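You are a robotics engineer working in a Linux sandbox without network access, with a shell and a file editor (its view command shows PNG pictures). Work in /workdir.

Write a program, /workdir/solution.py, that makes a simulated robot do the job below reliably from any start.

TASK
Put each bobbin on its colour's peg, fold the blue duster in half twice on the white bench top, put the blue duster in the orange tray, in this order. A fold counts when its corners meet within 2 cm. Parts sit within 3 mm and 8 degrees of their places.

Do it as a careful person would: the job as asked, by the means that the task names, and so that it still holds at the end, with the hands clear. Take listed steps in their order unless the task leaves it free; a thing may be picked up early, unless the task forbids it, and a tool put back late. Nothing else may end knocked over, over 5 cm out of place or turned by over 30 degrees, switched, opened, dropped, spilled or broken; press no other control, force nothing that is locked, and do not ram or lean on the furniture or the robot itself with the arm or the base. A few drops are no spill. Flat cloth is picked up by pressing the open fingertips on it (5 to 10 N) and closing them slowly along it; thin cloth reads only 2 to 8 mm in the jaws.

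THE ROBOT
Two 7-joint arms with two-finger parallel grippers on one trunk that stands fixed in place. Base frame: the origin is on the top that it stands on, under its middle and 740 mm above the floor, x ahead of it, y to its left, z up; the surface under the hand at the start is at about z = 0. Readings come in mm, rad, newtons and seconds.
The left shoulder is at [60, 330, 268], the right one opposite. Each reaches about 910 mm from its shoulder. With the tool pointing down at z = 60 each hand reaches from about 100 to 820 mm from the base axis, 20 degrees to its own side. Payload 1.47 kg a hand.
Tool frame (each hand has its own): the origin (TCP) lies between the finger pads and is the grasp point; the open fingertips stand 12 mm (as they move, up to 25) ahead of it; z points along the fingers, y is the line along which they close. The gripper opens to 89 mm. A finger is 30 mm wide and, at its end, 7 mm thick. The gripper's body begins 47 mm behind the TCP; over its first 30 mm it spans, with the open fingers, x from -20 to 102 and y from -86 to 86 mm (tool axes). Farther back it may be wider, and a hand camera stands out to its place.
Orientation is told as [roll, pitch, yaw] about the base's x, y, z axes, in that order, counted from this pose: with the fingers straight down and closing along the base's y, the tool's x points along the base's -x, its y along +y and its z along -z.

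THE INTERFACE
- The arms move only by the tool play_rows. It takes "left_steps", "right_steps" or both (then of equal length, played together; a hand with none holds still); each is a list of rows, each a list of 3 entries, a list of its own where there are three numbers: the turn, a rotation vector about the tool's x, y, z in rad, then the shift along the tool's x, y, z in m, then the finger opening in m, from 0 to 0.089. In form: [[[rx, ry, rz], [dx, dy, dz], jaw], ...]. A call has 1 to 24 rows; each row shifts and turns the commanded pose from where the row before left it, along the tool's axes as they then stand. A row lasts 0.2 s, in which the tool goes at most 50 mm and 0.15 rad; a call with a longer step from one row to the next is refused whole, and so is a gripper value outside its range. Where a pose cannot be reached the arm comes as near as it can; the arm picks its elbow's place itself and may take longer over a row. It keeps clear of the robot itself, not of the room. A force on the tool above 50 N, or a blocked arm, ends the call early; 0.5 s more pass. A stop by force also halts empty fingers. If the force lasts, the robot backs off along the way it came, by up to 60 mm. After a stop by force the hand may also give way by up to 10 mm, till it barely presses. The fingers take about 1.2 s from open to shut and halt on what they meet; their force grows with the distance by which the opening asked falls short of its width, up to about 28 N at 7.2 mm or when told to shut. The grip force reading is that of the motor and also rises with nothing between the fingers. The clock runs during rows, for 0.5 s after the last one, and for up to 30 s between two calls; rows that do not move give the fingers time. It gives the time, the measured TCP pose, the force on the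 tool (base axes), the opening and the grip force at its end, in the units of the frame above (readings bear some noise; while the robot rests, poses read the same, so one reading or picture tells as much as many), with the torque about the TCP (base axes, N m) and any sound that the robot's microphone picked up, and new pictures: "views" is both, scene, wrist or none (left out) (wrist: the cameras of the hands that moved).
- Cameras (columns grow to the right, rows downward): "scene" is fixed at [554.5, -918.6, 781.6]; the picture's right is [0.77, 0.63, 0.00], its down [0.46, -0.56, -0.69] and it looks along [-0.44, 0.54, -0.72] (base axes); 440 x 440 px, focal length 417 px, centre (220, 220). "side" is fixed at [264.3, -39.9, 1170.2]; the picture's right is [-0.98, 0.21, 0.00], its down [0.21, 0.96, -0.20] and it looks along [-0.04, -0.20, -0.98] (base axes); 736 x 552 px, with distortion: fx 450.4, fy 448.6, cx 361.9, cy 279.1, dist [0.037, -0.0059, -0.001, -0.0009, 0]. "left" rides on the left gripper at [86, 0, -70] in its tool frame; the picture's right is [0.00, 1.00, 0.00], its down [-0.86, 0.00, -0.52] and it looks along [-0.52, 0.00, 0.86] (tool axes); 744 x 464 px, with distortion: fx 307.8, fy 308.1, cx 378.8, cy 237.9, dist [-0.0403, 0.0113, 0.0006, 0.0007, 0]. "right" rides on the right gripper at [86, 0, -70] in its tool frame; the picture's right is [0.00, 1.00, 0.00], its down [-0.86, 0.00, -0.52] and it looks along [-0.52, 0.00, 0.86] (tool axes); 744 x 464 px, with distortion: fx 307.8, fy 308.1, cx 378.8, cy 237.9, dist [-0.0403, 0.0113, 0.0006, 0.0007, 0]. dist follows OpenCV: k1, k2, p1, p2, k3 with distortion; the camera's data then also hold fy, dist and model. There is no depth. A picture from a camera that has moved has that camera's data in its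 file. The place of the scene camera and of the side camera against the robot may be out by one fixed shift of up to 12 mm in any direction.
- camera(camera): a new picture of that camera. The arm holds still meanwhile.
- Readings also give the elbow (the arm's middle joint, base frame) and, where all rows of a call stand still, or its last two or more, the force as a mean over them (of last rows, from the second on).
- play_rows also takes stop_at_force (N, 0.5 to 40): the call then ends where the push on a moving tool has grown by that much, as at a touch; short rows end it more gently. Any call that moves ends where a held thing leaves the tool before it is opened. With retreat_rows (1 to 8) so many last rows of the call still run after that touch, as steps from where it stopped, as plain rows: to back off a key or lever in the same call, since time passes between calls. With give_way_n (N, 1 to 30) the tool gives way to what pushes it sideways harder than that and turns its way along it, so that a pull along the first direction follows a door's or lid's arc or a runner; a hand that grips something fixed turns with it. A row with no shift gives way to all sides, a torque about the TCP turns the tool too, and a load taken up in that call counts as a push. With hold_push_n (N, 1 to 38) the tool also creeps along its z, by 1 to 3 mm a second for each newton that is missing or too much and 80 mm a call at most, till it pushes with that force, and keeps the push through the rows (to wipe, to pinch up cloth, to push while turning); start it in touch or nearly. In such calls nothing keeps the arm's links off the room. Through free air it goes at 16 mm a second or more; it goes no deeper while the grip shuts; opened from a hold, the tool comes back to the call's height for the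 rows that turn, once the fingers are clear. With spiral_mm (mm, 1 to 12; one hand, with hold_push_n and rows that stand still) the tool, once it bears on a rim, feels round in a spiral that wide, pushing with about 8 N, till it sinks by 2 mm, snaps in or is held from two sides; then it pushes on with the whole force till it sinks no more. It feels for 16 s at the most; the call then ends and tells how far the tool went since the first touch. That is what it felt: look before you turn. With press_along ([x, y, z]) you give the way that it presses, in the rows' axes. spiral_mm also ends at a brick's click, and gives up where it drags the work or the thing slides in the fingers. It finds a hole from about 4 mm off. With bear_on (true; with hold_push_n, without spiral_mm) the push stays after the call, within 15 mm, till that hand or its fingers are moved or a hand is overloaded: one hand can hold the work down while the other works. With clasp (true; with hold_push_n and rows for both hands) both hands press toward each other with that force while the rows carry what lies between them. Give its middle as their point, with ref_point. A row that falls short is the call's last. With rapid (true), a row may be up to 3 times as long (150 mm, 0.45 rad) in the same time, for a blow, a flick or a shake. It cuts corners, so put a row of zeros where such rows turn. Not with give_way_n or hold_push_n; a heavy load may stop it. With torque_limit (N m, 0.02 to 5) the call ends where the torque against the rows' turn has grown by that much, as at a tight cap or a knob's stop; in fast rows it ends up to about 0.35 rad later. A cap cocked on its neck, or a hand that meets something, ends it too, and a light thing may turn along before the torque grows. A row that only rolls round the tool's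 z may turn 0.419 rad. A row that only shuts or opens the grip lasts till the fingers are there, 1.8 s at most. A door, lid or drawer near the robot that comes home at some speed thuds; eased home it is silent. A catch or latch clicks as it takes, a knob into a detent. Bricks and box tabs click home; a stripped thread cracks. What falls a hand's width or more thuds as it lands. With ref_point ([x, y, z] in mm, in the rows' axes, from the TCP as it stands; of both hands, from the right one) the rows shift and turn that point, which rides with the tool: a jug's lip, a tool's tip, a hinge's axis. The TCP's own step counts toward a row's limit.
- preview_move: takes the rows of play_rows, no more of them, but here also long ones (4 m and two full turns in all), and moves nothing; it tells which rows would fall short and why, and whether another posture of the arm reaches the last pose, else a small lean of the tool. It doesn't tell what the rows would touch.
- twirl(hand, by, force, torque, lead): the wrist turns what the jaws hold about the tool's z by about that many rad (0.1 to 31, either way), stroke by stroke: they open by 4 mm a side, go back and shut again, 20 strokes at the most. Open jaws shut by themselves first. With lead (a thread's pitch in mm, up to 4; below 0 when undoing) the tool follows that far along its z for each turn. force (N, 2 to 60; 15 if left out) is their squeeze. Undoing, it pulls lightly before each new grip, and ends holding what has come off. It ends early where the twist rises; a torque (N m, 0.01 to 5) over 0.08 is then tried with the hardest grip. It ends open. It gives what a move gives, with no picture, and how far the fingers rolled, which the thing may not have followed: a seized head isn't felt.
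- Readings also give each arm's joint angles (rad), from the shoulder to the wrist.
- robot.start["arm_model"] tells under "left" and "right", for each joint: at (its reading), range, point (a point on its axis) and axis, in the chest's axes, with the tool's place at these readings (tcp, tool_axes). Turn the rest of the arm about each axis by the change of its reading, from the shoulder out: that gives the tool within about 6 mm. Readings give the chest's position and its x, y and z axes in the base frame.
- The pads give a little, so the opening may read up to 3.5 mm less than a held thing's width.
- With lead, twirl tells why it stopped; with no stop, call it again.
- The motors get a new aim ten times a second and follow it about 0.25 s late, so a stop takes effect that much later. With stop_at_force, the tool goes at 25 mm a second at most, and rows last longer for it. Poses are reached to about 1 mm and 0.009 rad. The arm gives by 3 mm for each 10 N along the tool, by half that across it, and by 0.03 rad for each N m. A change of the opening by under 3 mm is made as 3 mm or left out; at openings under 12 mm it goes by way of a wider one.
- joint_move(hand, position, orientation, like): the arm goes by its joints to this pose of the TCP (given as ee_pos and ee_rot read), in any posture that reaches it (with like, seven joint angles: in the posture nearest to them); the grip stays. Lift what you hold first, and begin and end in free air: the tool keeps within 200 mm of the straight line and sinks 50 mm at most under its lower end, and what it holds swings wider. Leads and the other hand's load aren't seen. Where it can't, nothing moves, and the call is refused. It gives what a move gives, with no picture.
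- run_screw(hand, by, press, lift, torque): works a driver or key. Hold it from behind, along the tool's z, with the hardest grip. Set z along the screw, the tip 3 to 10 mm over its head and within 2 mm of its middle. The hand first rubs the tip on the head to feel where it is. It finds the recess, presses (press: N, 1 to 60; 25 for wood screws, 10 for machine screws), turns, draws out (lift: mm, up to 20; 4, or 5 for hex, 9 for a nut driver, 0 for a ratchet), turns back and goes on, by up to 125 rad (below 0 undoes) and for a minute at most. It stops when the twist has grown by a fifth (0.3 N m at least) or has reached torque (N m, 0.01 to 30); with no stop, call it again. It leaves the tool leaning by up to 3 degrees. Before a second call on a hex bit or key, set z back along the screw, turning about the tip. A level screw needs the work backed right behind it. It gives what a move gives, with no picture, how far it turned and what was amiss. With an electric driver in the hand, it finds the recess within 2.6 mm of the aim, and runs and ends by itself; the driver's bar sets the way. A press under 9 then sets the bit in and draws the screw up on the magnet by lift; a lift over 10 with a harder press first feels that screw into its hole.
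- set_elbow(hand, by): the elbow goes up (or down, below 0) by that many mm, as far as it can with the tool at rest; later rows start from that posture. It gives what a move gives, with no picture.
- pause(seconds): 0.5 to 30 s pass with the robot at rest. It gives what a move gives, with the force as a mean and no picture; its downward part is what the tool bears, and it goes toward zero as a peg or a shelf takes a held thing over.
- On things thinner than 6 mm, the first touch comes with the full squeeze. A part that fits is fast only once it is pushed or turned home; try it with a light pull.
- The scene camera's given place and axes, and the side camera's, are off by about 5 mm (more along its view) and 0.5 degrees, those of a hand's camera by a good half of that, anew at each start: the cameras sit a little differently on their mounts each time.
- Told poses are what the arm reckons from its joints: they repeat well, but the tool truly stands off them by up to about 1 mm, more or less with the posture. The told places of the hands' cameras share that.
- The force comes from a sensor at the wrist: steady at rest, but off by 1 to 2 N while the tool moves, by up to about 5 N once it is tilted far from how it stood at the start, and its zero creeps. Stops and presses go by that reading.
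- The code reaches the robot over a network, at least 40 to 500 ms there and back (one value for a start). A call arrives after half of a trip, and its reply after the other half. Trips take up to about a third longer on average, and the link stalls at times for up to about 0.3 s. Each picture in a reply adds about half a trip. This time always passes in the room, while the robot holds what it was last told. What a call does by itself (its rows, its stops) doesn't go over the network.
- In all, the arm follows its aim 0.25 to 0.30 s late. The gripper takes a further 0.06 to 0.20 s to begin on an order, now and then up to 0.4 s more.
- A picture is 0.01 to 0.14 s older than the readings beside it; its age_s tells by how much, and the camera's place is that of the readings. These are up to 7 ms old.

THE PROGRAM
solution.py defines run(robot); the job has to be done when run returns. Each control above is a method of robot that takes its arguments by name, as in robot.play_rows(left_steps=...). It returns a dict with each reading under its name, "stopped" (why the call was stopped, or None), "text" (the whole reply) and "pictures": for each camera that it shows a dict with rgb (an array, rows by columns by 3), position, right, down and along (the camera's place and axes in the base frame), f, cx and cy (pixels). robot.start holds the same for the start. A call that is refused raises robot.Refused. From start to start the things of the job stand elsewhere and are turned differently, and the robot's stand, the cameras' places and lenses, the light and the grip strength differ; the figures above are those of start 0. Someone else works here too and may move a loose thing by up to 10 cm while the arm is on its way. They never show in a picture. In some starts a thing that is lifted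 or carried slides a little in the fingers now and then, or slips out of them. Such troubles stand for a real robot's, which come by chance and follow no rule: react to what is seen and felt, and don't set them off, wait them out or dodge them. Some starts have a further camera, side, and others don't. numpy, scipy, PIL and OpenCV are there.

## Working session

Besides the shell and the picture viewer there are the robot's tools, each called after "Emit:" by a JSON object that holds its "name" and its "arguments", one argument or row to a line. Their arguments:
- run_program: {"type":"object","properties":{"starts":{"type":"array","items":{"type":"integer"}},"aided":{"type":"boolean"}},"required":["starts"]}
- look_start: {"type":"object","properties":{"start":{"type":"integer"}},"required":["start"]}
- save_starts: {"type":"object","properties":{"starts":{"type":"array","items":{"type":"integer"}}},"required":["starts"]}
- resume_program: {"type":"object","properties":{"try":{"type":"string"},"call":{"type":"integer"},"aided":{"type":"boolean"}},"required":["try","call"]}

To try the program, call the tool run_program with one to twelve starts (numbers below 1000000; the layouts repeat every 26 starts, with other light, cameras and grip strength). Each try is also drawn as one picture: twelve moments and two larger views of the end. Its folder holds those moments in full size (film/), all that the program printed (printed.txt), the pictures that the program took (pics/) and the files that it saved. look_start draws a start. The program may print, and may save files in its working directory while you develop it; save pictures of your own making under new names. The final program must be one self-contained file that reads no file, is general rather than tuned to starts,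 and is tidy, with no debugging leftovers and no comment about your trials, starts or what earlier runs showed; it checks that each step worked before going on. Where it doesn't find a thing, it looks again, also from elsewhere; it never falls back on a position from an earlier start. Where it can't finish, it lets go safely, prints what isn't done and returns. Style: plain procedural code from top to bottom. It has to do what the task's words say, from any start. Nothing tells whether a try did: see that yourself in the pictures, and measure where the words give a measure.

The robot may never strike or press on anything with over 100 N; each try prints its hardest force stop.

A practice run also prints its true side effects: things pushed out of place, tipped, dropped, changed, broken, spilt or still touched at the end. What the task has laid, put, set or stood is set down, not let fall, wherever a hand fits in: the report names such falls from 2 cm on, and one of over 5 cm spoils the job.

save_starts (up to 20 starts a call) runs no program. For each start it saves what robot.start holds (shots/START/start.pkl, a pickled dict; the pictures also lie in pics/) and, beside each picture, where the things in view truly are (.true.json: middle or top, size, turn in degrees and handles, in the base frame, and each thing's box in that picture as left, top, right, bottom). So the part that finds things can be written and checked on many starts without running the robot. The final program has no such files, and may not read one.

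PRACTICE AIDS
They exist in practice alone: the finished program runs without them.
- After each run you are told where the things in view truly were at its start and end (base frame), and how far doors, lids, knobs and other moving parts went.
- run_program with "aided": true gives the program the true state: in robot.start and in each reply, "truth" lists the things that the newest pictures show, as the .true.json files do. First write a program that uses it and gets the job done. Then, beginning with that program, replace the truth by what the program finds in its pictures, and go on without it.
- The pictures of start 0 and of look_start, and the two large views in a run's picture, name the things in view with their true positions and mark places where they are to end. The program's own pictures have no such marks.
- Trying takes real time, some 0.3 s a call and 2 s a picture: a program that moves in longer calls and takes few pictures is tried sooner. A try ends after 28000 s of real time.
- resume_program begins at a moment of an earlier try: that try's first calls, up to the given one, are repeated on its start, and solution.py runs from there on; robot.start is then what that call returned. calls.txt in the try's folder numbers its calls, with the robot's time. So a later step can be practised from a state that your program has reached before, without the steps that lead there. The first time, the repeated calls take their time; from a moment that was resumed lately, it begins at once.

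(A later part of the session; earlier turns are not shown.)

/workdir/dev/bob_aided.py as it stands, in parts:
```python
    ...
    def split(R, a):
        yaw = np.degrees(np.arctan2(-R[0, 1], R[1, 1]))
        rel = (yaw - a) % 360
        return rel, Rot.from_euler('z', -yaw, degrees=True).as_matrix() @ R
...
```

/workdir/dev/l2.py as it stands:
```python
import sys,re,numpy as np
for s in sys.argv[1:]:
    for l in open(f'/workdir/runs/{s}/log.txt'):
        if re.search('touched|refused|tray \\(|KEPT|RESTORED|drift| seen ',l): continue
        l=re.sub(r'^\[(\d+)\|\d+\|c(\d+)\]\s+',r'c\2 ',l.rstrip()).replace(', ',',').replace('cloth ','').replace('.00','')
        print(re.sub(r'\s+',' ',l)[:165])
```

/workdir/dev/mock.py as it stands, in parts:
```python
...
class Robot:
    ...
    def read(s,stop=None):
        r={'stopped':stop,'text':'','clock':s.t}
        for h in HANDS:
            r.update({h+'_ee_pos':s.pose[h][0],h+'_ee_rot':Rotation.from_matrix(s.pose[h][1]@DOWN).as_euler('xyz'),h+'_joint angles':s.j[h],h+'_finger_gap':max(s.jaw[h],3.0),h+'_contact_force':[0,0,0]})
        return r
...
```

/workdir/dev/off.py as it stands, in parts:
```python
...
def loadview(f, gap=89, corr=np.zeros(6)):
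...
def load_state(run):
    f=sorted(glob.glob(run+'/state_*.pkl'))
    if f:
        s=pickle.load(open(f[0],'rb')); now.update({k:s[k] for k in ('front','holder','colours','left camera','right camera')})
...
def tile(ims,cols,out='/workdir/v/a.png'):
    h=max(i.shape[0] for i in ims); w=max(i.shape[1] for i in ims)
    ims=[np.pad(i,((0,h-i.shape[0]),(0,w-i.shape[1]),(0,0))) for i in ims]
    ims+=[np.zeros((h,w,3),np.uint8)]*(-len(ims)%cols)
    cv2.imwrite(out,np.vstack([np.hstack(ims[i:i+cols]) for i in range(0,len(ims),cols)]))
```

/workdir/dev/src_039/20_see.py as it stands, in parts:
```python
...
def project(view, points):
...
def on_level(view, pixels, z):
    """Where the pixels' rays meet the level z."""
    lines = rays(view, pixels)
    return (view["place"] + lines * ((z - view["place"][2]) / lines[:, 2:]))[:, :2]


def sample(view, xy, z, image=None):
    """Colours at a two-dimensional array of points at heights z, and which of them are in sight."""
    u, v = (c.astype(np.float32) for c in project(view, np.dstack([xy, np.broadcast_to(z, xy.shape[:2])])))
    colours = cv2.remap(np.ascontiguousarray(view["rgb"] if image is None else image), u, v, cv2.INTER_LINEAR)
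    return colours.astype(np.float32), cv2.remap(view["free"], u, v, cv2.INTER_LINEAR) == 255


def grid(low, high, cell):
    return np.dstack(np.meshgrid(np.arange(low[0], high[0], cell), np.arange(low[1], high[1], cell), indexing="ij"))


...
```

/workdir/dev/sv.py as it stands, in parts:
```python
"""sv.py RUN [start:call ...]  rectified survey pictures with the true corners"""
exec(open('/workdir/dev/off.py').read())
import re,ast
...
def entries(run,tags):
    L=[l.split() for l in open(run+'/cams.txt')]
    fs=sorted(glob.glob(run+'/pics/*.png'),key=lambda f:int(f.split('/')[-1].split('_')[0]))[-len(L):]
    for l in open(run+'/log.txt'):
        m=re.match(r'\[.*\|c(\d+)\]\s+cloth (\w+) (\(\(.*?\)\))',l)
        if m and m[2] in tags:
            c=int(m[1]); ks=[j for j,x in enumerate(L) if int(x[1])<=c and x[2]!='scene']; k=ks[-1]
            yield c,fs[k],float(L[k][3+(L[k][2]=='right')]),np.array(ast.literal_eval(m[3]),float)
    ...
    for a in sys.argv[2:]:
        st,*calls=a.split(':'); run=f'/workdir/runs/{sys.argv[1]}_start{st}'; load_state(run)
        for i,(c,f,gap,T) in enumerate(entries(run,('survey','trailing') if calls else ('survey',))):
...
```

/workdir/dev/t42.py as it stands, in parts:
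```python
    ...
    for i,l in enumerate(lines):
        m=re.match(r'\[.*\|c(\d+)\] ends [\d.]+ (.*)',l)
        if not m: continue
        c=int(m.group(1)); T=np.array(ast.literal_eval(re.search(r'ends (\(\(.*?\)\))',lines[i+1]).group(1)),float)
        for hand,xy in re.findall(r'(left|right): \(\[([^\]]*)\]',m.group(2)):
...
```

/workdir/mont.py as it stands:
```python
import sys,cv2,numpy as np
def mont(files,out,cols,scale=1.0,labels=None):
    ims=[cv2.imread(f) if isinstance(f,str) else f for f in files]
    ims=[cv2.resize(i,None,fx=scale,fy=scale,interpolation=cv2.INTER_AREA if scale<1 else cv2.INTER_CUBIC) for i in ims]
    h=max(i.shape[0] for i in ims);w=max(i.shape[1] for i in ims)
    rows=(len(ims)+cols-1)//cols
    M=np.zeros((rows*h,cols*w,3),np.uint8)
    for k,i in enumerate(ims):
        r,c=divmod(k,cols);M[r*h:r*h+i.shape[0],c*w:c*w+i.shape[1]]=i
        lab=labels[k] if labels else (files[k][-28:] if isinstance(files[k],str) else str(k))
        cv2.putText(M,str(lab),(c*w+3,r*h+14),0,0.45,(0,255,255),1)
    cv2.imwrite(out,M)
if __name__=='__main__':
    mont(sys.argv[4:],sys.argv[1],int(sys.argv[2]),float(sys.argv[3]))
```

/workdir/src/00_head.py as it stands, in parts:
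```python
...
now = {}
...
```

View /workdir/v/a.png

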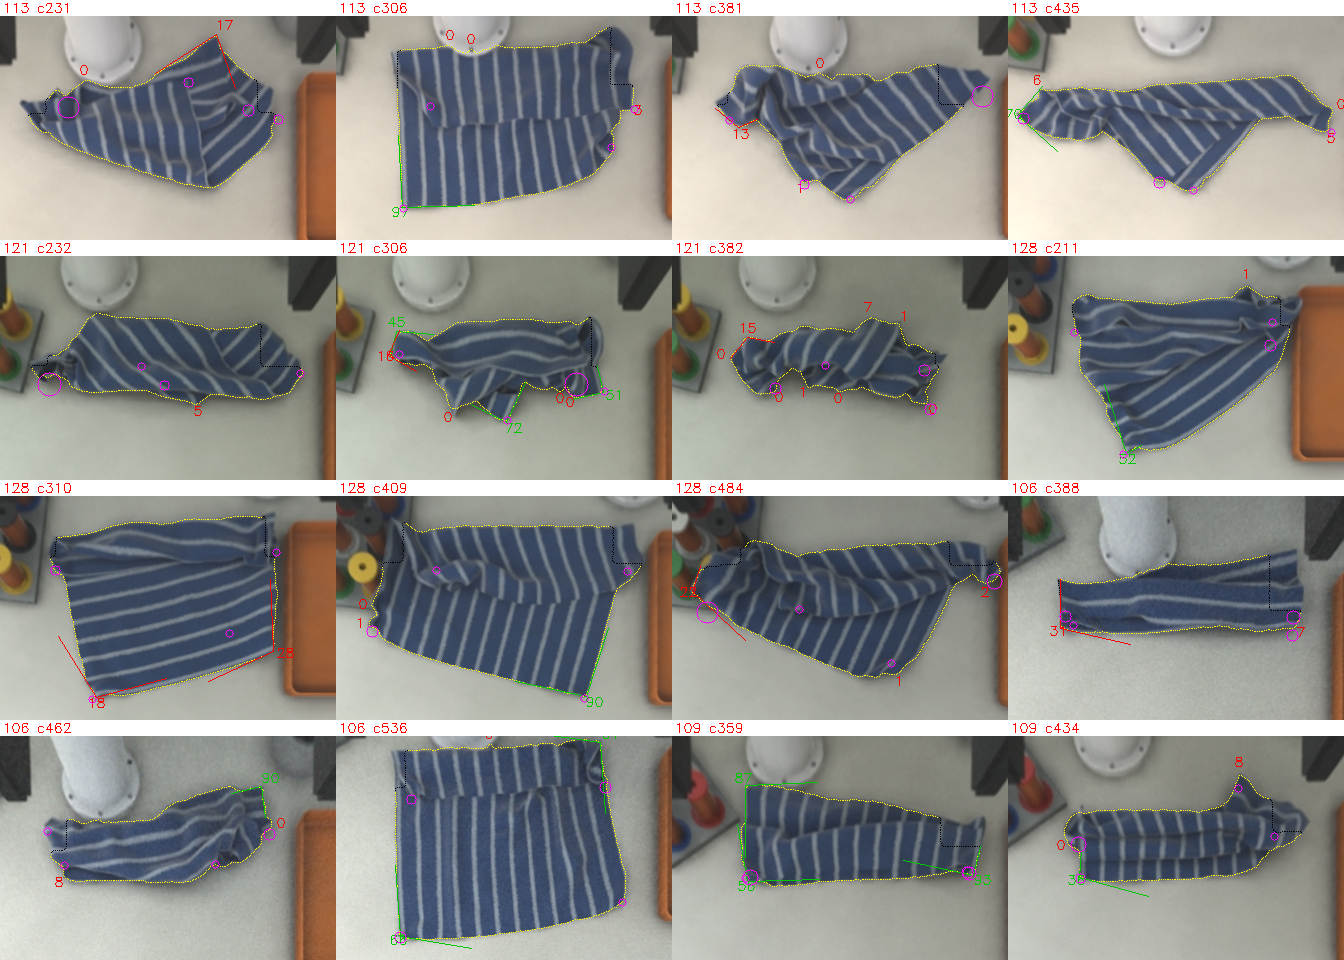

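```bash
cd /workdir && for s in 117:250 119:227 126:263; do echo "== $s"; python3 dev/l2.py 040_start${s%:*} | awk -v c=${s#*:} '{n=substr($1,2)+0} n>=c' | grep -v "under\|corner \|VERDICT" | cut -c1-150 | head -44; done
```

```text
== 117:250
c250 survey ((239,-409,2),(237,-27,3),(470,5,10),(511,-383,7)) 0.79 top 23 l=[381,445,375]/60.0
c255 ends 510.91 {left: ([472.7 3.1],3.67),right: ([ 510.4 -383.9],3.13)}
c256 ends ((239,-409,2),(237,-27,3),(470,5,10),(511,-383,7)) 0.79 top 23 l=[428,-13,90]/12.0 r=[469,-366,90]/12.0
c263 ends 510.91 {left: ([528.5 3.7],-3.94),right: ([ 527.3 -391.6],0.87)}
c264 ends ((262,-390,2),(298,-10,3),(532,5,-10),(530,-388,-14)) 0.78 top 22 l=[492,-17,88]/12.0 r=[493,-364,90]/12.0
c272 scooped ((266,-391,2),(300,-10,3),(528,-4,24),(531,-385,23)) 0.78 top 24 l=[515,-14,9]/1.9 r=[516,-374,7]/1.9
c276 hangs ((552,-410,16),(538,-26,18),(555,-25,408),(555,-403,410)) 0.11 top 410 l=[557,-35,387]/1.9 r=[556,-392,387]/1.9
c279 drawn ((461,-406,1),(459,-22,1),(295,-26,187),(299,-405,186)) 0.53 top 187 l=[296,-34,166]/1.9 r=[297,-393,165]/1.9
c282 ends 510.91 {left: ([462.7 -19.7],7.24),right: ([ 463. -405.1],2.95)}
c283 ends ((461,-406,1),(459,-22,1),(394,-26,135),(394,-404,137)) 0.46 top 137 l=[396,-36,115]/1.9 r=[396,-393,114]/1.9
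c285 placed ((463,-404,1),(461,-19,4),(455,-24,27),(459,-402,28)) 0.46 top 28 l=[443,-35,12]/1.9 r=[445,-391,12]/1.9
c289 left ((462,-405,1),(461,-20,4),(458,-24,22),(467,-403,12)) 0.46 top 22 l=[464,67,120]/29.5 r=[469,-484,122]/29.5
c298 survey ((462,-405,1),(461,-20,4),(458,-24,22),(467,-403,12)) 0.46 top 22
c298 outline 1 ((460,-22),(464,-407),(281,-417),(284,-12)) [385.1 183.3 404.7 175.7] 1.03
c304 ends 510.85 {left: ([466.3 -23.4],5.73),right: ([ 467.4 -402.3],2.43)}
c305 ends ((462,-405,1),(461,-20,4),(458,-24,22),(467,-403,12)) 0.46 top 22 l=[417,-42,90]/12.0 r=[422,-387,90]/11.5
c312 ends 510.85 {left: ([532.9 -22.3],4.40),right: ([ 528.7 -407. ],1.11)}
c313 ends ((521,-405,-12),(527,-19,-8),(531,-22,6),(530,-406,-2)) 0.47 top 18 l=[493,-43,88]/12.0 r=[494,-382,89]/11.5
c317 ends 510.85 {right: ([529.8 -18.3],2.37)}
c318 ends ((521,-405,-12),(527,-19,-8),(531,-22,6),(530,-406,-2)) 0.47 top 18 l=[379,446,375]/12.0 r=[493,-43,90]/11.5
c324 scooped ((520,-406,-12),(529,-24,13),(530,-31,18),(530,-406,-2)) 0.46 top 21 l=[379,446,375]/12.0 r=[516,-35,7]/2.9
c329 ends 510.85 {left: ([357.4 -7.8],1.30)}
c330 ends ((520,-406,-12),(529,-23,19),(530,-30,24),(530,-406,-2)) 0.46 top 27 l=[370,-13,93]/42.0 r=[516,-35,12]/2.9
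c337 pinched left ((519,-406,-12),(529,-23,19),(530,-30,24),(529,-407,-2)) 0.45 top 27 l=[370,-44,5]/13.2 r=[516,-35,12]/2.9
c341 ends 510.85 {left: ([ 346.1 -201.4],1.33),right: ([ 527.6 -201.8],5.61)}
c342 ends ((521,-201,-8),(464,-143,126),(474,-134,127),(527,-200,0)) 0.24 top 130 l=[319,-110,116]/13.2 r=[466,-124,116]/2.9
c344 placed ((524,-203,0),(518,-204,18),(521,-190,22),(527,-201,8)) 0.23 top 40 l=[367,-175,11]/12.7 r=[509,-185,11]/2.9
c348 left ((521,-205,-1),(532,-197,2),(532,-192,0),(530,-202,1)) 0.24 top 38 l=[366,-196,22]/29.5 r=[532,-183,45]/29.5
c360 survey ((521,-205,-1),(532,-197,2),(532,-192,0),(530,-202,1)) 0.24 top 38
c360 outline 2 ((527,-10),(532,-198),(341,-203),(348,-27)) [187.8 190.4 176.2 180.4] 1.11
c368 ends 510.89 {left: ([533.6 -11.9],4.53),right: ([ 532.5 -203.8],7.24)}
c369 ends ((521,-205,-1),(532,-197,2),(532,-192,0),(530,-202,1)) 0.24 top 38 l=[486,-31,90]/12.0 r=[490,-178,90]/11.5
c376 ends 510.89 {left: ([533. -9.8],4.55),right: ([ 534.1 -204.4],6.79)}
c377 ends ((521,-204,-4),(538,-196,-1),(534,-190,-6),(530,-202,-3)) 0.24 top 37 l=[493,-31,88]/12.0 r=[493,-184,88]/11.5
c384 scooped ((522,-202,15),(536,-192,31),(534,-187,26),(529,-199,22)) 0.24 top 37 l=[516,-28,9]/6.7 r=[516,-187,8]/4.8
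c396 left ((379,76,5),(397,86,8),(395,88,5),(388,78,9)) 0.23 top 44 l=[380,361,121]/30.5 r=[386,-8,120]/30.5
c405 survey ((379,76,5),(397,86,8),(395,88,5),(388,78,9)) 0.23 top 44
c405 outline 2 ((386,268),(392,86),(219,74),(180,229)) [182.5 173.9 160.1 209.5] 1.11
c416 ends 511.15 {left: ([390.6 267.2],4.22),right: ([395.9 82.3],7.46)}
c417 ends ((379,76,5),(397,86,8),(395,88,5),(388,78,9)) 0.23 top 44 l=[344,248,90]/12.0 r=[350,106,90]/11.5
c424 ends 511.15 {left: ([515.3 262.3],9.45),right: ([519.7 81.1],7.17)}
c425 ends ((515,78,5),(520,91,7),(520,91,5),(518,82,5)) 0.22 top 41 l=[494,247,89]/12.0 r=[493,102,88]/11.5
c432 ends 511.15 {left: ([523.5 262.7],8.87),right: ([529.3 81.9],8.50)}
c433 ends ((524,78,5),(528,91,7),(527,91,5),(526,82,6)) 0.22 top 43 l=[494,243,89]/12.0 r=[495,101,89]/11.5
== 119:227
c227 survey ((247,-201,3),(239,164,2),(464,204,3),(499,-182,17)) 0.76 top 17 l=[379,446,374]/59.6
c232 ends 510.82 {left: ([465.5 204.1],1.31),right: ([ 497.9 -181.8],7.22)}
c233 ends ((247,-201,3),(239,164,2),(464,204,3),(499,-182,17)) 0.76 top 17 l=[421,187,89]/11.6 r=[456,-164,90]/12.4
c240 ends 510.82 {left: ([532.3 202.4],-1.94),right: ([ 528.5 -190. ],-2.97)}
c241 ends ((281,-188,3),(303,176,2),(533,201,-5),(537,-189,0)) 0.75 top 17 l=[493,184,89]/11.6 r=[493,-163,89]/12.4
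c248 scooped ((284,-187,3),(306,177,2),(530,197,24),(531,-187,25)) 0.76 top 25 l=[516,185,9]/2.0 r=[516,-173,7]/2.0
c252 hangs ((563,-411,23),(534,-40,31),(554,-22,409),(553,-400,414)) 0.10 top 414 l=[555,-33,388]/2.0 r=[555,-387,390]/2.0
c255 drawn ((465,-411,1),(474,-30,1),(296,-22,183),(302,-402,185)) 0.55 top 185 l=[297,-33,162]/2.0 r=[296,-387,163]/2.0
c258 ends 510.82 {left: ([476.4 -24.3],9.48),right: ([ 465.8 -408.7],3.51)}
c259 ends ((465,-411,1),(474,-30,1),(395,-22,136),(394,-401,139)) 0.47 top 139 l=[397,-33,115]/2.0 r=[396,-387,115]/2.0
c261 placed ((467,-409,1),(474,-23,1),(471,-29,27),(463,-407,29)) 0.48 top 29 l=[457,-40,11]/2.0 r=[447,-394,11]/2.0
c265 left ((466,-410,1),(474,-22,1),(483,-23,11),(479,-408,13)) 0.49 top 17 l=[482,55,122]/29.6 r=[471,-488,121]/29.6
c275 survey ((466,-410,1),(474,-22,1),(483,-23,11),(479,-408,13)) 0.49 top 17
c275 outline 1 ((478,-18),(477,-409),(283,-415),(285,-7)) [391.1 193.8 407.4 193.4] 1.02
c281 ends 511.39 {left: ([483.9 -19.7],5.18),right: ([ 477.2 -407.5],2.90)}
c282 ends ((466,-410,1),(474,-22,1),(483,-23,11),(479,-408,13)) 0.49 top 17 l=[436,-38,89]/12.0 r=[435,-389,90]/12.4
c289 ends 511.39 {left: ([532.2 -18.6],3.17),right: ([ 532.9 -411.5],-1.74)}
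c290 ends ((520,-409,-11),(522,-22,-7),(533,-22,0),(538,-410,-3)) 0.50 top 17 l=[494,-39,89]/12.0 r=[493,-388,89]/12.4
c294 ends 511.39 {right: ([530.2 -20.2],4.31)}
c295 ends ((520,-409,-11),(522,-22,-7),(533,-22,0),(538,-410,-3)) 0.50 top 17 l=[379,446,375]/12.0 r=[493,-40,89]/12.4
c301 scooped ((520,-410,-11),(524,-25,9),(533,-27,19),(538,-410,-4)) 0.49 top 25 l=[379,446,375]/12.0 r=[516,-37,7]/2.8
c306 ends 511.39 {left: ([351.5 -14.8],1.85)}
c307 ends ((520,-410,-12),(524,-25,15),(533,-27,25),(538,-411,-4)) 0.48 top 31 l=[352,-7,93]/42.0 r=[516,-36,13]/2.8
c314 pinched left ((519,-410,-12),(524,-25,15),(533,-27,25),(538,-411,-5)) 0.47 top 31 l=[365,-52,6]/12.4 r=[516,-36,13]/2.8
c318 ends 511.39 {left: ([ 329.3 -217.9],-1.23),right: ([ 519.5 -198.5],4.60)}
c319 ends ((507,-199,1),(460,-139,121),(471,-139,128),(520,-195,12)) 0.27 top 133 l=[317,-110,116]/12.4 r=[465,-123,115]/2.4
c321 placed ((507,-202,1),(502,-202,14),(512,-196,22),(520,-200,10)) 0.25 top 28 l=[351,-190,11]/12.4 r=[499,-184,11]/2.8
c325 left ((509,-206,1),(519,-198,15),(524,-203,1),(524,-204,0)) 0.26 top 24 l=[349,-121,111]/29.6 r=[525,-273,121]/30.0
c335 survey ((509,-206,1),(519,-198,15),(524,-203,1),(524,-204,0)) 0.26 top 24
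c335 outline 2 ((482,-11),(525,-198),(329,-234),(291,-49)) [191.9 199.7 188. 195. ] 1.08
c343 ends 511.19 {left: ([490.9 -15.9],7.11),right: ([ 524.3 -204. ],4.40)}
c344 ends ((509,-206,1),(519,-198,15),(524,-203,1),(524,-204,0)) 0.26 top 24 l=[440,-32,90]/12.4 r=[483,-179,90]/11.6
c351 ends 511.19 {left: ([531.4 -14.6],2.26),right: ([ 531.1 -213.7],2.47)}
c352 ends ((517,-213,0),(531,-206,12),(533,-212,-1),(532,-213,-3)) 0.26 top 24 l=[493,-36,88]/12.4 r=[493,-184,89]/11.6
c359 scooped ((517,-213,9),(530,-206,25),(531,-211,24),(530,-212,21)) 0.26 top 26 l=[516,-33,9]/6.4 r=[516,-197,7]/5.6
c363 STOPPED play_rows stopped in row 7 (left hand): the arm was blocked (forearm on something outside); the commanded pose is now th (283.10,458,269)
c372 survey ((348,-17,1),(339,-19,19),(351,-24,3),(355,-22,1)) 0.17 top 46 l=[380,446,375]/59.6
c372 outline 2 ((346,171),(351,-20),(218,-2),(237,176)) [191.3 134.3 178.8 109. ] 1.13
c382 pinched right ((338,-4,1),(331,-5,18),(341,-12,3),(345,-10,1)) 0.16 top 44 l=[380,446,375]/59.6 r=[255,161,21]/2.8
c385 hanging ((426,163,278),(322,93,329),(325,137,302),(384,161,276)) 0.12 top 551 l=[380,446,375]/59.6 r=[355,148,538]/2.8
c389 trailing ((477,-205,1),(278,-337,1),(312,-220,5),(413,-230,1)) 0.24 top 45 l=[433,14,325]/59.6 r=[351,-385,24]/2.8
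c399 pinched left ((471,-224,17),(284,-327,1),(317,-200,4),(423,-210,1)) 0.25 top 40 l=[464,-219,17]/3.2 r=[352,-385,24]/2.8
c401 stretched 119.56 True (-0.30,-3.60,-0.60) (-0.30,3.50,-0.40)
c402 taut ((453,114,382),(465,-175,195),(414,-167,154),(422,-121,163)) 0.14 top 402 l=[444,114,382]/3.2 r=[443,-135,384]/2.8
== 126:263
c263 survey ((238,-398,3),(236,-26,7),(461,15,9),(506,-375,1)) 0.79 top 32 l=[379,446,375]/60.1
c268 ends 508.91 {left: ([457.7 14.8],2.89),right: ([ 504.8 -375.5],1.12)}
c269 ends ((238,-398,3),(236,-26,7),(461,15,9),(506,-375,1)) 0.79 top 32 l=[415,-5,90]/12.0 r=[466,-357,90]/12.0
c276 ends 508.91 {left: ([527.4 12.3],-3.99),right: ([ 524.5 -384.5],3.32)}
c277 ends ((265,-378,3),(306,-9,9),(535,9,-10),(524,-381,-16)) 0.77 top 32 l=[491,-5,88]/12.0 r=[491,-356,89]/12.0
c285 scooped ((267,-378,3),(306,-9,9),(530,2,25),(529,-378,24)) 0.77 top 33 l=[515,-5,8]/2.0 r=[514,-367,7]/2.0
c289 hangs ((560,-404,17),(539,-24,24),(553,-25,412),(553,-399,410)) 0.13 top 412 l=[554,-32,388]/2.0 r=[554,-388,387]/2.0
c292 drawn ((456,-405,1),(453,-29,10),(294,-27,189),(295,-401,189)) 0.51 top 189 l=[294,-32,165]/2.0 r=[292,-390,166]/2.0
c295 ends 508.91 {left: ([450.7 -20.2],13.30),right: ([ 455.6 -406.1],4.52)}
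c296 ends ((456,-405,1),(453,-29,10),(394,-24,139),(393,-399,138)) 0.47 top 139 l=[394,-31,115]/2.0 r=[394,-389,115]/2.0
c298 placed ((457,-404,1),(453,-29,10),(447,-29,29),(452,-401,27)) 0.47 top 29 l=[431,-35,12]/2.0 r=[436,-390,11]/2.0
c302 left ((457,-405,1),(456,-26,10),(457,-27,14),(463,-399,4)) 0.47 top 22 l=[454,65,121]/29.5 r=[460,-486,120]/29.5
c311 survey ((457,-405,1),(456,-26,10),(457,-27,14),(463,-399,4)) 0.47 top 22
c311 outline 1 ((451,-26),(460,-403),(278,-415),(281,-13)) [377.6 182.8 402.4 171.1] 1.04
c317 ends 509.54 {left: ([455.6 -21.9],11.71),right: ([ 459.5 -403.7],3.67)}
c318 ends ((457,-405,1),(456,-26,10),(457,-27,14),(463,-399,4)) 0.47 top 22 l=[409,-46,90]/12.0 r=[418,-383,90]/12.0
c325 ends 509.54 {left: ([525.2 -17.9],2.71),right: ([ 526.7 -409.4],7.77)}
c326 ends ((520,-408,-14),(533,-27,-11),(533,-26,-8),(529,-399,-12)) 0.46 top 19 l=[491,-42,89]/12.0 r=[491,-384,89]/12.0
c330 ends 509.54 {right: ([527.1 -23.1],9.54)}
c331 ends ((520,-408,-14),(533,-27,-11),(533,-26,-8),(529,-399,-12)) 0.46 top 19 l=[380,446,375]/12.0 r=[492,-39,91]/12.0
c338 scooped ((519,-408,-14),(531,-28,21),(533,-36,25),(528,-399,-13)) 0.46 top 25 l=[380,446,375]/12.0 r=[515,-40,8]/2.8
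c343 ends 509.54 {left: ([358.3 -15.3],2.05)}
c344 ends ((520,-408,-14),(531,-28,25),(533,-37,30),(529,-399,-13)) 0.46 top 30 l=[373,-5,93]/42.0 r=[515,-40,12]/2.8
c351 pinched left ((520,-408,-14),(531,-28,25),(533,-37,30),(529,-399,-12)) 0.44 top 30 l=[371,-52,6]/12.0 r=[515,-40,12]/2.8
c355 ends 509.54 {left: ([ 343.6 -223. ],1.95),right: ([ 528.1 -193.1],11.77)}
c356 ends ((521,-196,-11),(471,-145,131),(481,-134,131),(528,-188,-4)) 0.25 top 132 l=[320,-111,115]/12.0 r=[465,-124,115]/2.8
c358 placed ((524,-198,-8),(522,-196,24),(525,-181,27),(526,-198,1)) 0.24 top 29 l=[366,-193,11]/12.0 r=[507,-179,11]/2.8
c362 left ((522,-199,-11),(520,-194,6),(543,-179,3),(526,-197,-6)) 0.24 top 35 l=[369,-206,14]/29.5 r=[532,-177,46]/30.0
c374 survey ((523,-199,-11),(514,-195,7),(543,-180,3),(525,-197,-6)) 0.24 top 37
c374 outline 2 ((507,-10),(541,-181),(350,-225),(322,-38)) [174.4 196.1 188.8 186.8] 1.07
c382 ends 509.80 {left: ([508. -6.4],3.11),right: ([ 530.3 -204.9],15.74)}
c383 ends ((523,-199,-11),(514,-195,7),(543,-180,3),(525,-197,-6)) 0.24 top 37 l=[465,-30,90]/12.0 r=[499,-161,90]/11.6
c390 ends 509.80 {left: ([528.7 -7.4],3.77),right: ([ 515.9 -206.1],7.33)}
c391 ends ((519,-203,-14),(518,-198,4),(542,-184,-10),(523,-201,-9)) 0.24 top 34 l=[492,-26,89]/12.0 r=[491,-186,89]/11.6
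c398 ends 509.80 {left: ([529.9 -3.8],3.25),right: ([ 520. -209.],7.17)}
c399 ends ((520,-201,-29),(530,-195,-13),(541,-180,-35),(523,-198,-26)) 0.23 top 34 l=[492,-27,89]/12.0 r=[492,-187,89]/11.6
c407 survey ((520,-201,-29),(530,-195,-13),(541,-180,-35),(523,-198,-26)) 0.23 top 34
c407 outline 2 ((532,-13),(528,-194),(367,-218),(350,-28)) [181.3 163. 191.5 182.2] 1.09
c415 ends 509.93 {left: ([529. -4.2],3.76),right: ([ 524.1 -207.6],10.97)}
c416 ends ((520,-201,-29),(530,-195,-13),(541,-180,-35),(523,-198,-26)) 0.23 top 34 l=[489,-33,90]/11.6 r=[487,-174,90]/12.0
c423 ends 509.93 {left: ([529.4 -1.2],0.89),right: ([ 523.9 -208.2],3.07)}
c424 ends ((521,-201,-32),(540,-191,-21),(545,-180,-40),(526,-198,-29)) 0.22 top 31 l=[492,-24,89]/11.6 r=[492,-188,89]/12.0
c431 scooped ((512,-199,-1),(535,-192,18),(516,-177,-3),(520,-198,5)) 0.22 top 31 l=[515,-19,7]/4.8 r=[515,-191,9]/14.8
c443 left ((371,85,5),(401,93,22),(409,104,8),(388,89,5)) 0.23 top 36 l=[372,373,121]/29.5 r=[379,-5,120]/29.5
```

```bash
cd /workdir && for s in 104:394:473 106:260:339 109:261:309 117:525:568; do IFS=: read a b c <<< $s; echo "== $a"; python3 dev/l2.py 040_start$a | awk -v c=$b -v e=$c '{n=substr($1,2)+0} n>=c && n<=e' | grep -v "under\|corner \|VERDICT" | cut -c1-130 | head -44; done; grep STOPPED runs/040_start119/log.txt | tail -1
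```

```text
== 104
c394 survey ((190,-54,1),(442,-85,1),(418,-473,5),(197,-415,2)) 0.77 top 23 l=[380,446,375]/60.4
c400 ends 460.81 {left: ([442.1 -84.5],3.89),right: ([ 417. -472.7],3.36)}
c401 ends ((190,-54,1),(442,-85,1),(418,-473,5),(197,-415,2)) 0.77 top 23 l=[399,-109,90]/11.9 r=[377,-454,91]/11.9
c408 ends 460.81 {left: ([478.3 -78.7],1.68),right: ([ 476.5 -473.7],-1.72)}
c409 ends ((228,-68,1),(480,-83,-12),(482,-470,-12),(260,-427,2)) 0.76 top 23 l=[443,-103,88]/11.9 r=[442,-453,89]/11.9
c416 scooped ((230,-68,1),(481,-86,23),(480,-468,24),(262,-427,2)) 0.76 top 24 l=[466,-96,7]/2.0 r=[466,-457,8]/2.0
c420 hangs ((484,-60,29),(504,-71,424),(504,-449,424),(502,-436,43)) 0.10 top 424 l=[506,-81,402]/2.0 r=[506,-437,402]/2.0
c423 drawn ((395,-59,1),(246,-75,188),(251,-454,182),(383,-433,10)) 0.51 top 188 l=[247,-80,165]/2.0 r=[246,-439,163]/2.0
c426 ends 460.81 {left: ([393.6 -58.5],3.66),right: ([ 392.4 -436.3],11.63)}
c427 ends ((395,-59,1),(346,-72,137),(344,-448,138),(383,-433,10)) 0.46 top 138 l=[346,-80,115]/2.0 r=[346,-437,116]/2.0
c429 placed ((396,-59,1),(389,-61,28),(388,-437,27),(384,-434,9)) 0.47 top 32 l=[375,-70,11]/2.0 r=[373,-426,11]/2.0
c433 left ((396,-59,1),(395,-56,10),(401,-439,12),(391,-440,11)) 0.47 top 32 l=[397,30,121]/30.4 r=[398,-520,121]/29.7
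c441 survey ((396,-59,1),(395,-56,10),(401,-439,12),(391,-440,11)) 0.47 top 32
c441 outline 1 ((390,-54),(399,-442),(219,-451),(220,-57)) [387.5 179.8 394.3 170.4] 1.04
c447 ends 460.82 {left: ([392.9 -53.5],3.36),right: ([ 395.4 -444.7],7.73)}
c448 ends ((396,-59,1),(395,-56,10),(401,-439,12),(391,-440,11)) 0.47 top 32 l=[348,-74,90]/12.5 r=[356,-422,90]/11.9
c455 ends 460.82 {left: ([476.4 -45.8],0.97),right: ([ 471. -446.7],-2.29)}
c456 ends ((478,-59,-17),(485,-53,-8),(482,-440,-45),(474,-443,-14)) 0.46 top 20 l=[442,-74,89]/12.5 r=[443,-424,89]/11.9
c463 ends 460.82 {left: ([471.8 -55.2],-4.51),right: ([ 469.6 -446.1],-3.81)}
c464 ends ((471,-57,-31),(483,-52,-20),(474,-438,-62),(471,-439,-30)) 0.42 top 20 l=[443,-66,88]/12.5 r=[443,-426,89]/11.9
c473 survey ((471,-57,-31),(483,-52,-20),(474,-438,-62),(471,-439,-30)) 0.42 top 20
c473 outline 1 ((481,-63),(468,-442),(315,-449),(323,-50)) [379.4 152.8 398.9 158.1] 1.03
c473 pair 3.58 (([480.2 -60.9],0.14),([ 472.5 -442.9],0.41)) (None,None)
c473 pair 3.22 (([427.3 -51.7],0),([ 472.5 -442.9],0.41)) (172.60,None)
== 106
c260 survey ((426,-443,1),(420,-54,4),(189,-69,16),(185,-437,3)) 0.78 top 28 l=[379,445,374]/59.6
c266 ends 458.65 {left: ([418.1 -51.8],1.24),right: ([ 426.4 -442.9],2.45)}
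c267 ends ((426,-443,1),(420,-54,4),(189,-69,16),(185,-437,3)) 0.78 top 28 l=[374,-74,90]/11.5 r=[382,-424,90]/12.0
c274 ends 458.65 {left: ([481.2 -54.1],0.09),right: ([ 470.2 -446.3],2.97)}
c275 ends ((468,-445,-15),(484,-57,-2),(252,-66,16),(238,-434,3)) 0.77 top 28 l=[441,-71,88]/11.5 r=[440,-423,89]/12.0
c282 ends 458.65 {left: ([481.3 -51.9],-1.04),right: ([ 470.5 -446.5],0.55)}
c283 ends ((469,-444,-26),(484,-55,-3),(252,-69,16),(248,-437,3)) 0.76 top 28 l=[440,-74,88]/11.5 r=[441,-427,89]/12.0
c292 survey ((469,-444,-26),(484,-55,-3),(252,-69,16),(248,-437,3)) 0.76 top 28
c298 ends 458.90 {left: ([480.7 -52. ],0.17),right: ([ 469.3 -446.4],0)}
c299 ends ((469,-444,-26),(484,-55,-3),(252,-69,16),(248,-437,3)) 0.76 top 28 l=[438,-79,90]/12.8 r=[427,-426,91]/11.5
c306 ends 458.90 {left: ([479.9 -48.8],-2.82),right: ([ 472.5 -446.1],-1.64)}
c307 ends ((468,-443,-31),(483,-52,-7),(254,-73,16),(259,-441,3)) 0.73 top 28 l=[441,-71,88]/12.8 r=[442,-426,89]/11.5
c314 scooped ((467,-443,12),(483,-61,26),(259,-73,16),(262,-440,3)) 0.74 top 28 l=[465,-66,7]/2.1 r=[464,-429,7]/2.7
c318 hangs ((504,-455,395),(502,-76,415),(483,-77,24),(496,-454,39)) 0.11 top 415 l=[502,-80,389]/2.1 r=[505,-440,388]/2.7
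c321 drawn ((245,-454,168),(244,-76,191),(406,-82,7),(383,-459,3)) 0.51 top 191 l=[245,-80,164]/2.1 r=[245,-438,165]/2.7
c324 ends 458.90 {left: ([404.9 -78.1],6.21),right: ([ 378.6 -468.6],14.40)}
c325 ends ((343,-454,122),(344,-75,141),(406,-82,7),(383,-459,3)) 0.43 top 141 l=[344,-79,115]/2.1 r=[343,-439,115]/2.7
c327 placed ((364,-467,16),(404,-90,30),(407,-83,5),(388,-464,1)) 0.43 top 34 l=[386,-94,11]/2.1 r=[361,-452,11]/2.7
c331 left ((359,-466,7),(410,-88,10),(407,-83,5),(387,-465,3)) 0.43 top 36 l=[410,0,121]/30.4 r=[384,-546,121]/30.0
c339 survey ((359,-466,7),(410,-88,10),(407,-83,5),(387,-465,3)) 0.43 top 36
c339 outline 1 ((404,-85),(383,-465),(227,-468),(230,-64)) [380.8 156.4 404.1 175.7] 1.05
c339 pair 4.05 (([405.1 -83.9],0.74),([ 384.2 -465.5],0.14)) (129.57,228.80)
== 109
c261 survey ((241,-21,1),(479,-79,1),(405,-453,13),(234,-350,2)) 0.72 top 30 l=[380,446,375]/60.1
c267 ends 511.70 {left: ([481.5 -83.8],7.05),right: ([ 410.8 -450. ],7.56)}
c268 ends ((241,-21,1),(479,-79,1),(405,-453,13),(234,-350,2)) 0.72 top 30 l=[437,-100,89]/12.1 r=[363,-437,90]/11.5
c275 ends 511.70 {left: ([529.2 -69.7],9.77),right: ([ 530. -452.6],1.67)}
c276 ends ((289,-50,1),(526,-68,-13),(532,-451,-4),(341,-374,3)) 0.71 top 22 l=[494,-103,89]/11.5 r=[493,-430,89]/11.5
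c284 scooped ((288,-50,1),(527,-72,23),(529,-447,21),(344,-375,3)) 0.71 top 23 l=[517,-87,7]/1.9 r=[517,-435,7]/1.9
c288 hangs ((521,-6,31),(554,-27,422),(555,-396,420),(534,-381,32)) 0.12 top 422 l=[557,-40,402]/1.9 r=[557,-383,401]/1.9
c291 drawn ((425,5,1),(297,-30,188),(301,-395,183),(440,-376,1)) 0.51 top 188 l=[298,-38,165]/1.9 r=[297,-382,165]/1.9
c294 ends 511.70 {left: ([429.4 -6.3],4.59),right: ([ 443.4 -372.9],5.66)}
c295 ends ((425,5,1),(395,-29,136),(395,-396,134),(440,-376,1)) 0.44 top 136 l=[397,-39,114]/1.9 r=[397,-384,115]/1.9
c297 placed ((422,11,1),(424,-7,29),(437,-372,25),(445,-372,1)) 0.43 top 32 l=[410,-19,12]/1.9 r=[424,-360,11]/1.9
c301 left ((422,11,1),(417,5,4),(437,-369,12),(444,-370,1)) 0.43 top 28 l=[431,83,122]/30.1 r=[448,-454,121]/30.4
c309 survey ((422,11,1),(417,5,4),(437,-369,12),(444,-370,1)) 0.43 top 28
c309 outline 1 ((420,10),(444,-367),(273,-392),(261,11)) [378.1 173. 403.9 158.4] 1.04
c309 pair 4.65 (([421.5 10.5],0.65),([ 446.5 -367.8],0.86)) (134.22,237.54)
== 117
c525 survey ((233,-386,31),(432,-406,1),(416,-20,1),(235,-32,4)) 0.68 top 41 l=[380,446,375]/59.5
c531 ends 511 {left: ([434. -22.7],2.84),right: ([ 450.2 -403.5],1.86)}
c532 ends ((233,-386,31),(432,-406,1),(416,-20,1),(235,-32,4)) 0.68 top 41 l=[388,-37,90]/11.5 r=[405,-393,90]/11.5
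c539 ends 511 {left: ([526.5 -23.4],1.39),right: ([ 524.2 -407.3],1.50)}
c540 ends ((315,-381,31),(511,-397,-23),(511,-26,-24),(330,-30,6)) 0.67 top 41 l=[494,-42,88]/11.5 r=[493,-383,90]/11.5
c548 scooped ((319,-382,31),(519,-400,10),(506,-21,9),(330,-29,6)) 0.69 top 41 l=[517,-40,7]/2.4 r=[517,-391,7]/2.4
c552 hangs ((571,-402,57),(553,-395,407),(546,-21,398),(531,-30,46)) 0.09 top 423 l=[554,-40,403]/2.4 r=[554,-387,402]/2.4
c555 drawn ((401,-407,15),(296,-395,169),(293,-21,164),(421,-31,10)) 0.46 top 185 l=[297,-42,165]/2.4 r=[296,-386,166]/2.4
c558 ends 511 {left: ([433.3 -62.8],12.13),right: None}
c559 ends ((401,-407,15),(395,-395,120),(390,-20,112),(421,-31,10)) 0.39 top 136 l=[397,-40,115]/2.4 r=[395,-386,115]/2.4
c568 survey ((400,-407,16),(321,-404,11),(320,-13,6),(421,-32,11)) 0.39 top 21 l=[379,446,376]/60.0
c568 TIME UP
[555|1393|c363] STOPPED play_rows stopped in row 7 (left hand): the arm was blocked (forearm on something outside); the commanded pose is now th (283.10, 458.00, 269.00) (-0.30, -0.30, -0.40) (0.09, -0.80, -0.69, 2.46, -0.08, 1.48, 1.60) (280.60, 285.30, 269.20) (0.10, 0.00, -0.50) (0.95, 0.67, 0.46, 1.05, -0.26, 1.42, 2.98)
```

```bash
cd /workdir && cat > dev/ev.py <<'EOF'
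"""ev.py RUN start:call,call ... rectified close views at 'ends' with the true corners"""
exec(open('/workdir/dev/off.py').read())
import re,ast
def trace(*a): pass
ims=[]
for a in sys.argv[2:]:
    st,calls=a.split(':'); run=f'/workdir/runs/{sys.argv[1]}_start{st}'; load_state(run)
    L=[l.split() for l in open(run+'/cams.txt')]
    fs=sorted(glob.glob(run+'/pics/*.png'),key=lambda f:int(f.split('/')[-1].split('_')[0]))[-len(L):]
    lines=open(run+'/log.txt').read().splitlines()
    for i,l in enumerate(lines):
        m=re.match(r'\[.*\|c(\d+)\] ends [\d.]+ (.*)',l)
        if not m or m[1] not in calls.split(','): continue
        c=int(m[1]); T=np.array(ast.literal_eval(re.search(r'ends (\(\(.*?\)\))',lines[i+1]).group(1)),float)
        for hand,xy in re.findall(r'(left|right): (\(\[[^\]]*\]|None)',m[2]):
            k=max(j for j,x in enumerate(L) if int(x[1])<=c and x[2]==hand)
            tip=np.array(xy[2:-1].split(),float) if xy!='None' else None
            low=T[T[:,2]<60]; mid=tip if tip is not None else low[(low[:,1]*(1 if hand=='left' else -1)).argmax(),:2]
            v=loadview(fs[k],float(L[k][3+(hand=='right')]),now.get(hand+' camera')); sc=1.6; lo=mid-(90,70)
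            g=grid(lo,lo+140-0.01,1/sc); col,_=sample(v,g,3.0); im=np.ascontiguousarray(np.clip(col[...,::-1]*1.25,0,255).astype(np.uint8))
            px=lambda p:(int(round((p[1]-lo[1])*sc)),int(round((p[0]-lo[0])*sc)))
            for t in T:
                if t[2]<60: cv2.circle(im,px(on_level(v,np.column_stack(project(v,t[None])),3.0)[0]),3,(255,0,255),1)
            if tip is not None: cv2.drawMarker(im,px(tip),(0,255,0),0,7)
            cv2.putText(im,f'{st} c{c} {hand[0]}',(2,12),0,0.45,(0,0,255),1); ims.append(im)
tile(ims,int(os.environ.get('COLS',6)))
EOF
for s in 104 106 109 117 119 126; do echo $s $(grep "\] ends" runs/040_start$s/log.txt | sed 's/.*|c\([0-9]*\)\].*/\1/'); done
```

```text
104 400 408 426 447 455 463
106 266 274 282 298 306 324
109 267 275 294
117 255 263 282 304 312 317 329 341 368 376 416 424 432 531 539 558
119 232 240 258 281 289 294 306 318 343 351
126 268 276 295 317 325 330 343 355 382 390 398 415 423
```

```bash
cd /workdir && python3 dev/ev.py 040 104:426,447,455 106:266,274,324 109:294 117:282,531,539 119:258 126:295
```

```text
(no output)
```

View /workdir/v/a.png

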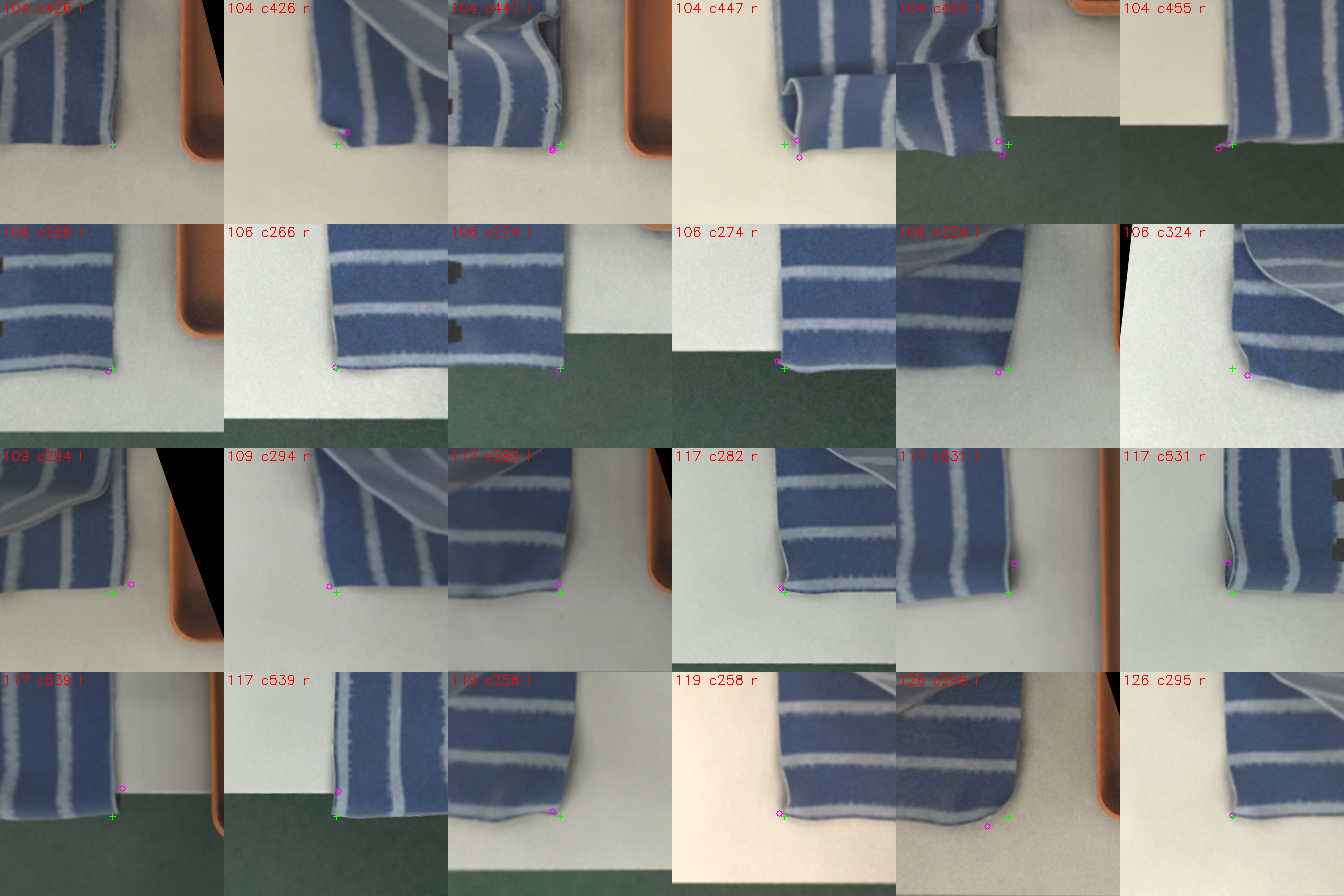

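```bash
cd /workdir && python3 dev/l2.py 040_start108 | grep -v "holder \[\|truth\|lowered\|skim" | cut -c1-140 | head -70; grep KEPT runs/040_start10[46]/log.txt | head -3
```

```text
c5 survey right 430.50 207 ([ 150. -468. 141.],(blue,red,yellow,black,white,green),0.30)
c7 survey right 430.50 207 ([ 158. -508. 51.],(yellow,black,blue,green,white,red),0.59)
c10 survey right 508.50 261 ([ 102. -480. 51.],(green,black,red,yellow,blue,white),0.28)
c18 calibration [-2.3 -3.2 1.4 0.2 0.2 -0.1] [ 161.4 -515.4 50.9] 0.08
c18 spots {red: [ 328.2 -570.4 0. ],yellow: [ 461.3 -297.8 0. ],green: [ 417. -568.1 0. ],blue: [ 274.2 -270. 0. ],white: None,black: None}
c18 bobbin red [ 328.2 -570.4 0. ] pitch -15
c21 take red [ 328.2 -570.4 0. ] ([ 329.6 -571.6 0. ],0.83)
c23 take red [ 329.6 -571.6 0. ] ([ 329.3 -571.6 0. ],0.65)
c27 lifted 40.80
c36 seated red ([ 178.2 -441.6],0.76) [ 177.7 -441.5]
c36 bobbin green [ 417. -568.1 0. ] pitch 0
c39 take green [ 417. -568.1 0. ] ([ 415.2 -568.1 0. ],0.83)
c41 take green [ 415.2 -568.1 0. ] ([ 415.4 -568.3 0. ],0.38)
c45 lifted 40.80
c54 seated green ([ 92.3 -547.2],0.37) [ 91.8 -546.6]
c54 bobbin blue [ 274.2 -270. 0. ] pitch -8
c59 take blue [ 274.2 -270. 0. ] ([ 273.6 -268.1 0. ],0.85)
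c61 take blue [ 273.6 -268.1 0. ] ([ 274.1 -268.2 0. ],0.22)
c65 lifted 40.80
c74 seated blue ([ 231.2 -484.6],0.91) [ 230.7 -484.6]
c74 bobbin yellow [ 461.3 -297.8 0. ] pitch 0
c77 take yellow [ 461.3 -297.8 0. ] ([ 460.8 -298.8 0. ],0.97)
c79 take yellow [ 460.8 -298.8 0. ] ([ 460.7 -298.8 0. ],0.95)
c83 lifted 40.80
c93 seated yellow ([ 144.7 -590. ],0.89) [ 144.5 -589.5]
c96 search white None None
c98 search white None None
c101 search white None None
c103 search white None None
c105 search white ([270.6 -27.4 0. ],0.11) None
c105 bobbin white [270.6 -27.4 0. ] pitch -8
c108 take white [270.6 -27.4 0. ] None
c114 search white None None
c116 search white None None
c119 search white None None
c121 search white ([ 422. -108. 0.],0.16) None
c121 bobbin white [ 422. -108. 0.] pitch -8
c124 take white [ 422. -108. 0.] None
c129 search white None None
c131 search white None None
c134 search white None None
c136 search white ([ 406.2 -127.9 0. ],0.13) None
c140 search black None None
c142 search black None None
c145 search black None None
c147 search black None None
c149 search black None None
c151 search black None None
c153 search black None None
c157 search black None None
c159 search black None None
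c162 search black None None
c164 search black None None
c166 search black None None
c168 search black None None
c170 search black None None
c174 search black None None
c176 search black None None
c179 search black None None
c181 search black None None
c183 search black None None
c185 search black None None
c187 search black None None
c191 search black None None
c193 search black None None
c196 search black None None
c198 search black None None
c201 search black None None
c203 search black None None
c205 search black None None
runs/040_start104/log.txt:[209|349|c144] KEPT bobbins 208.70
runs/040_start104/log.txt:[218|362|c152] KEPT folds0_0 217.80
runs/040_start104/log.txt:[305|609|c207] KEPT folds0_1 304.60
```

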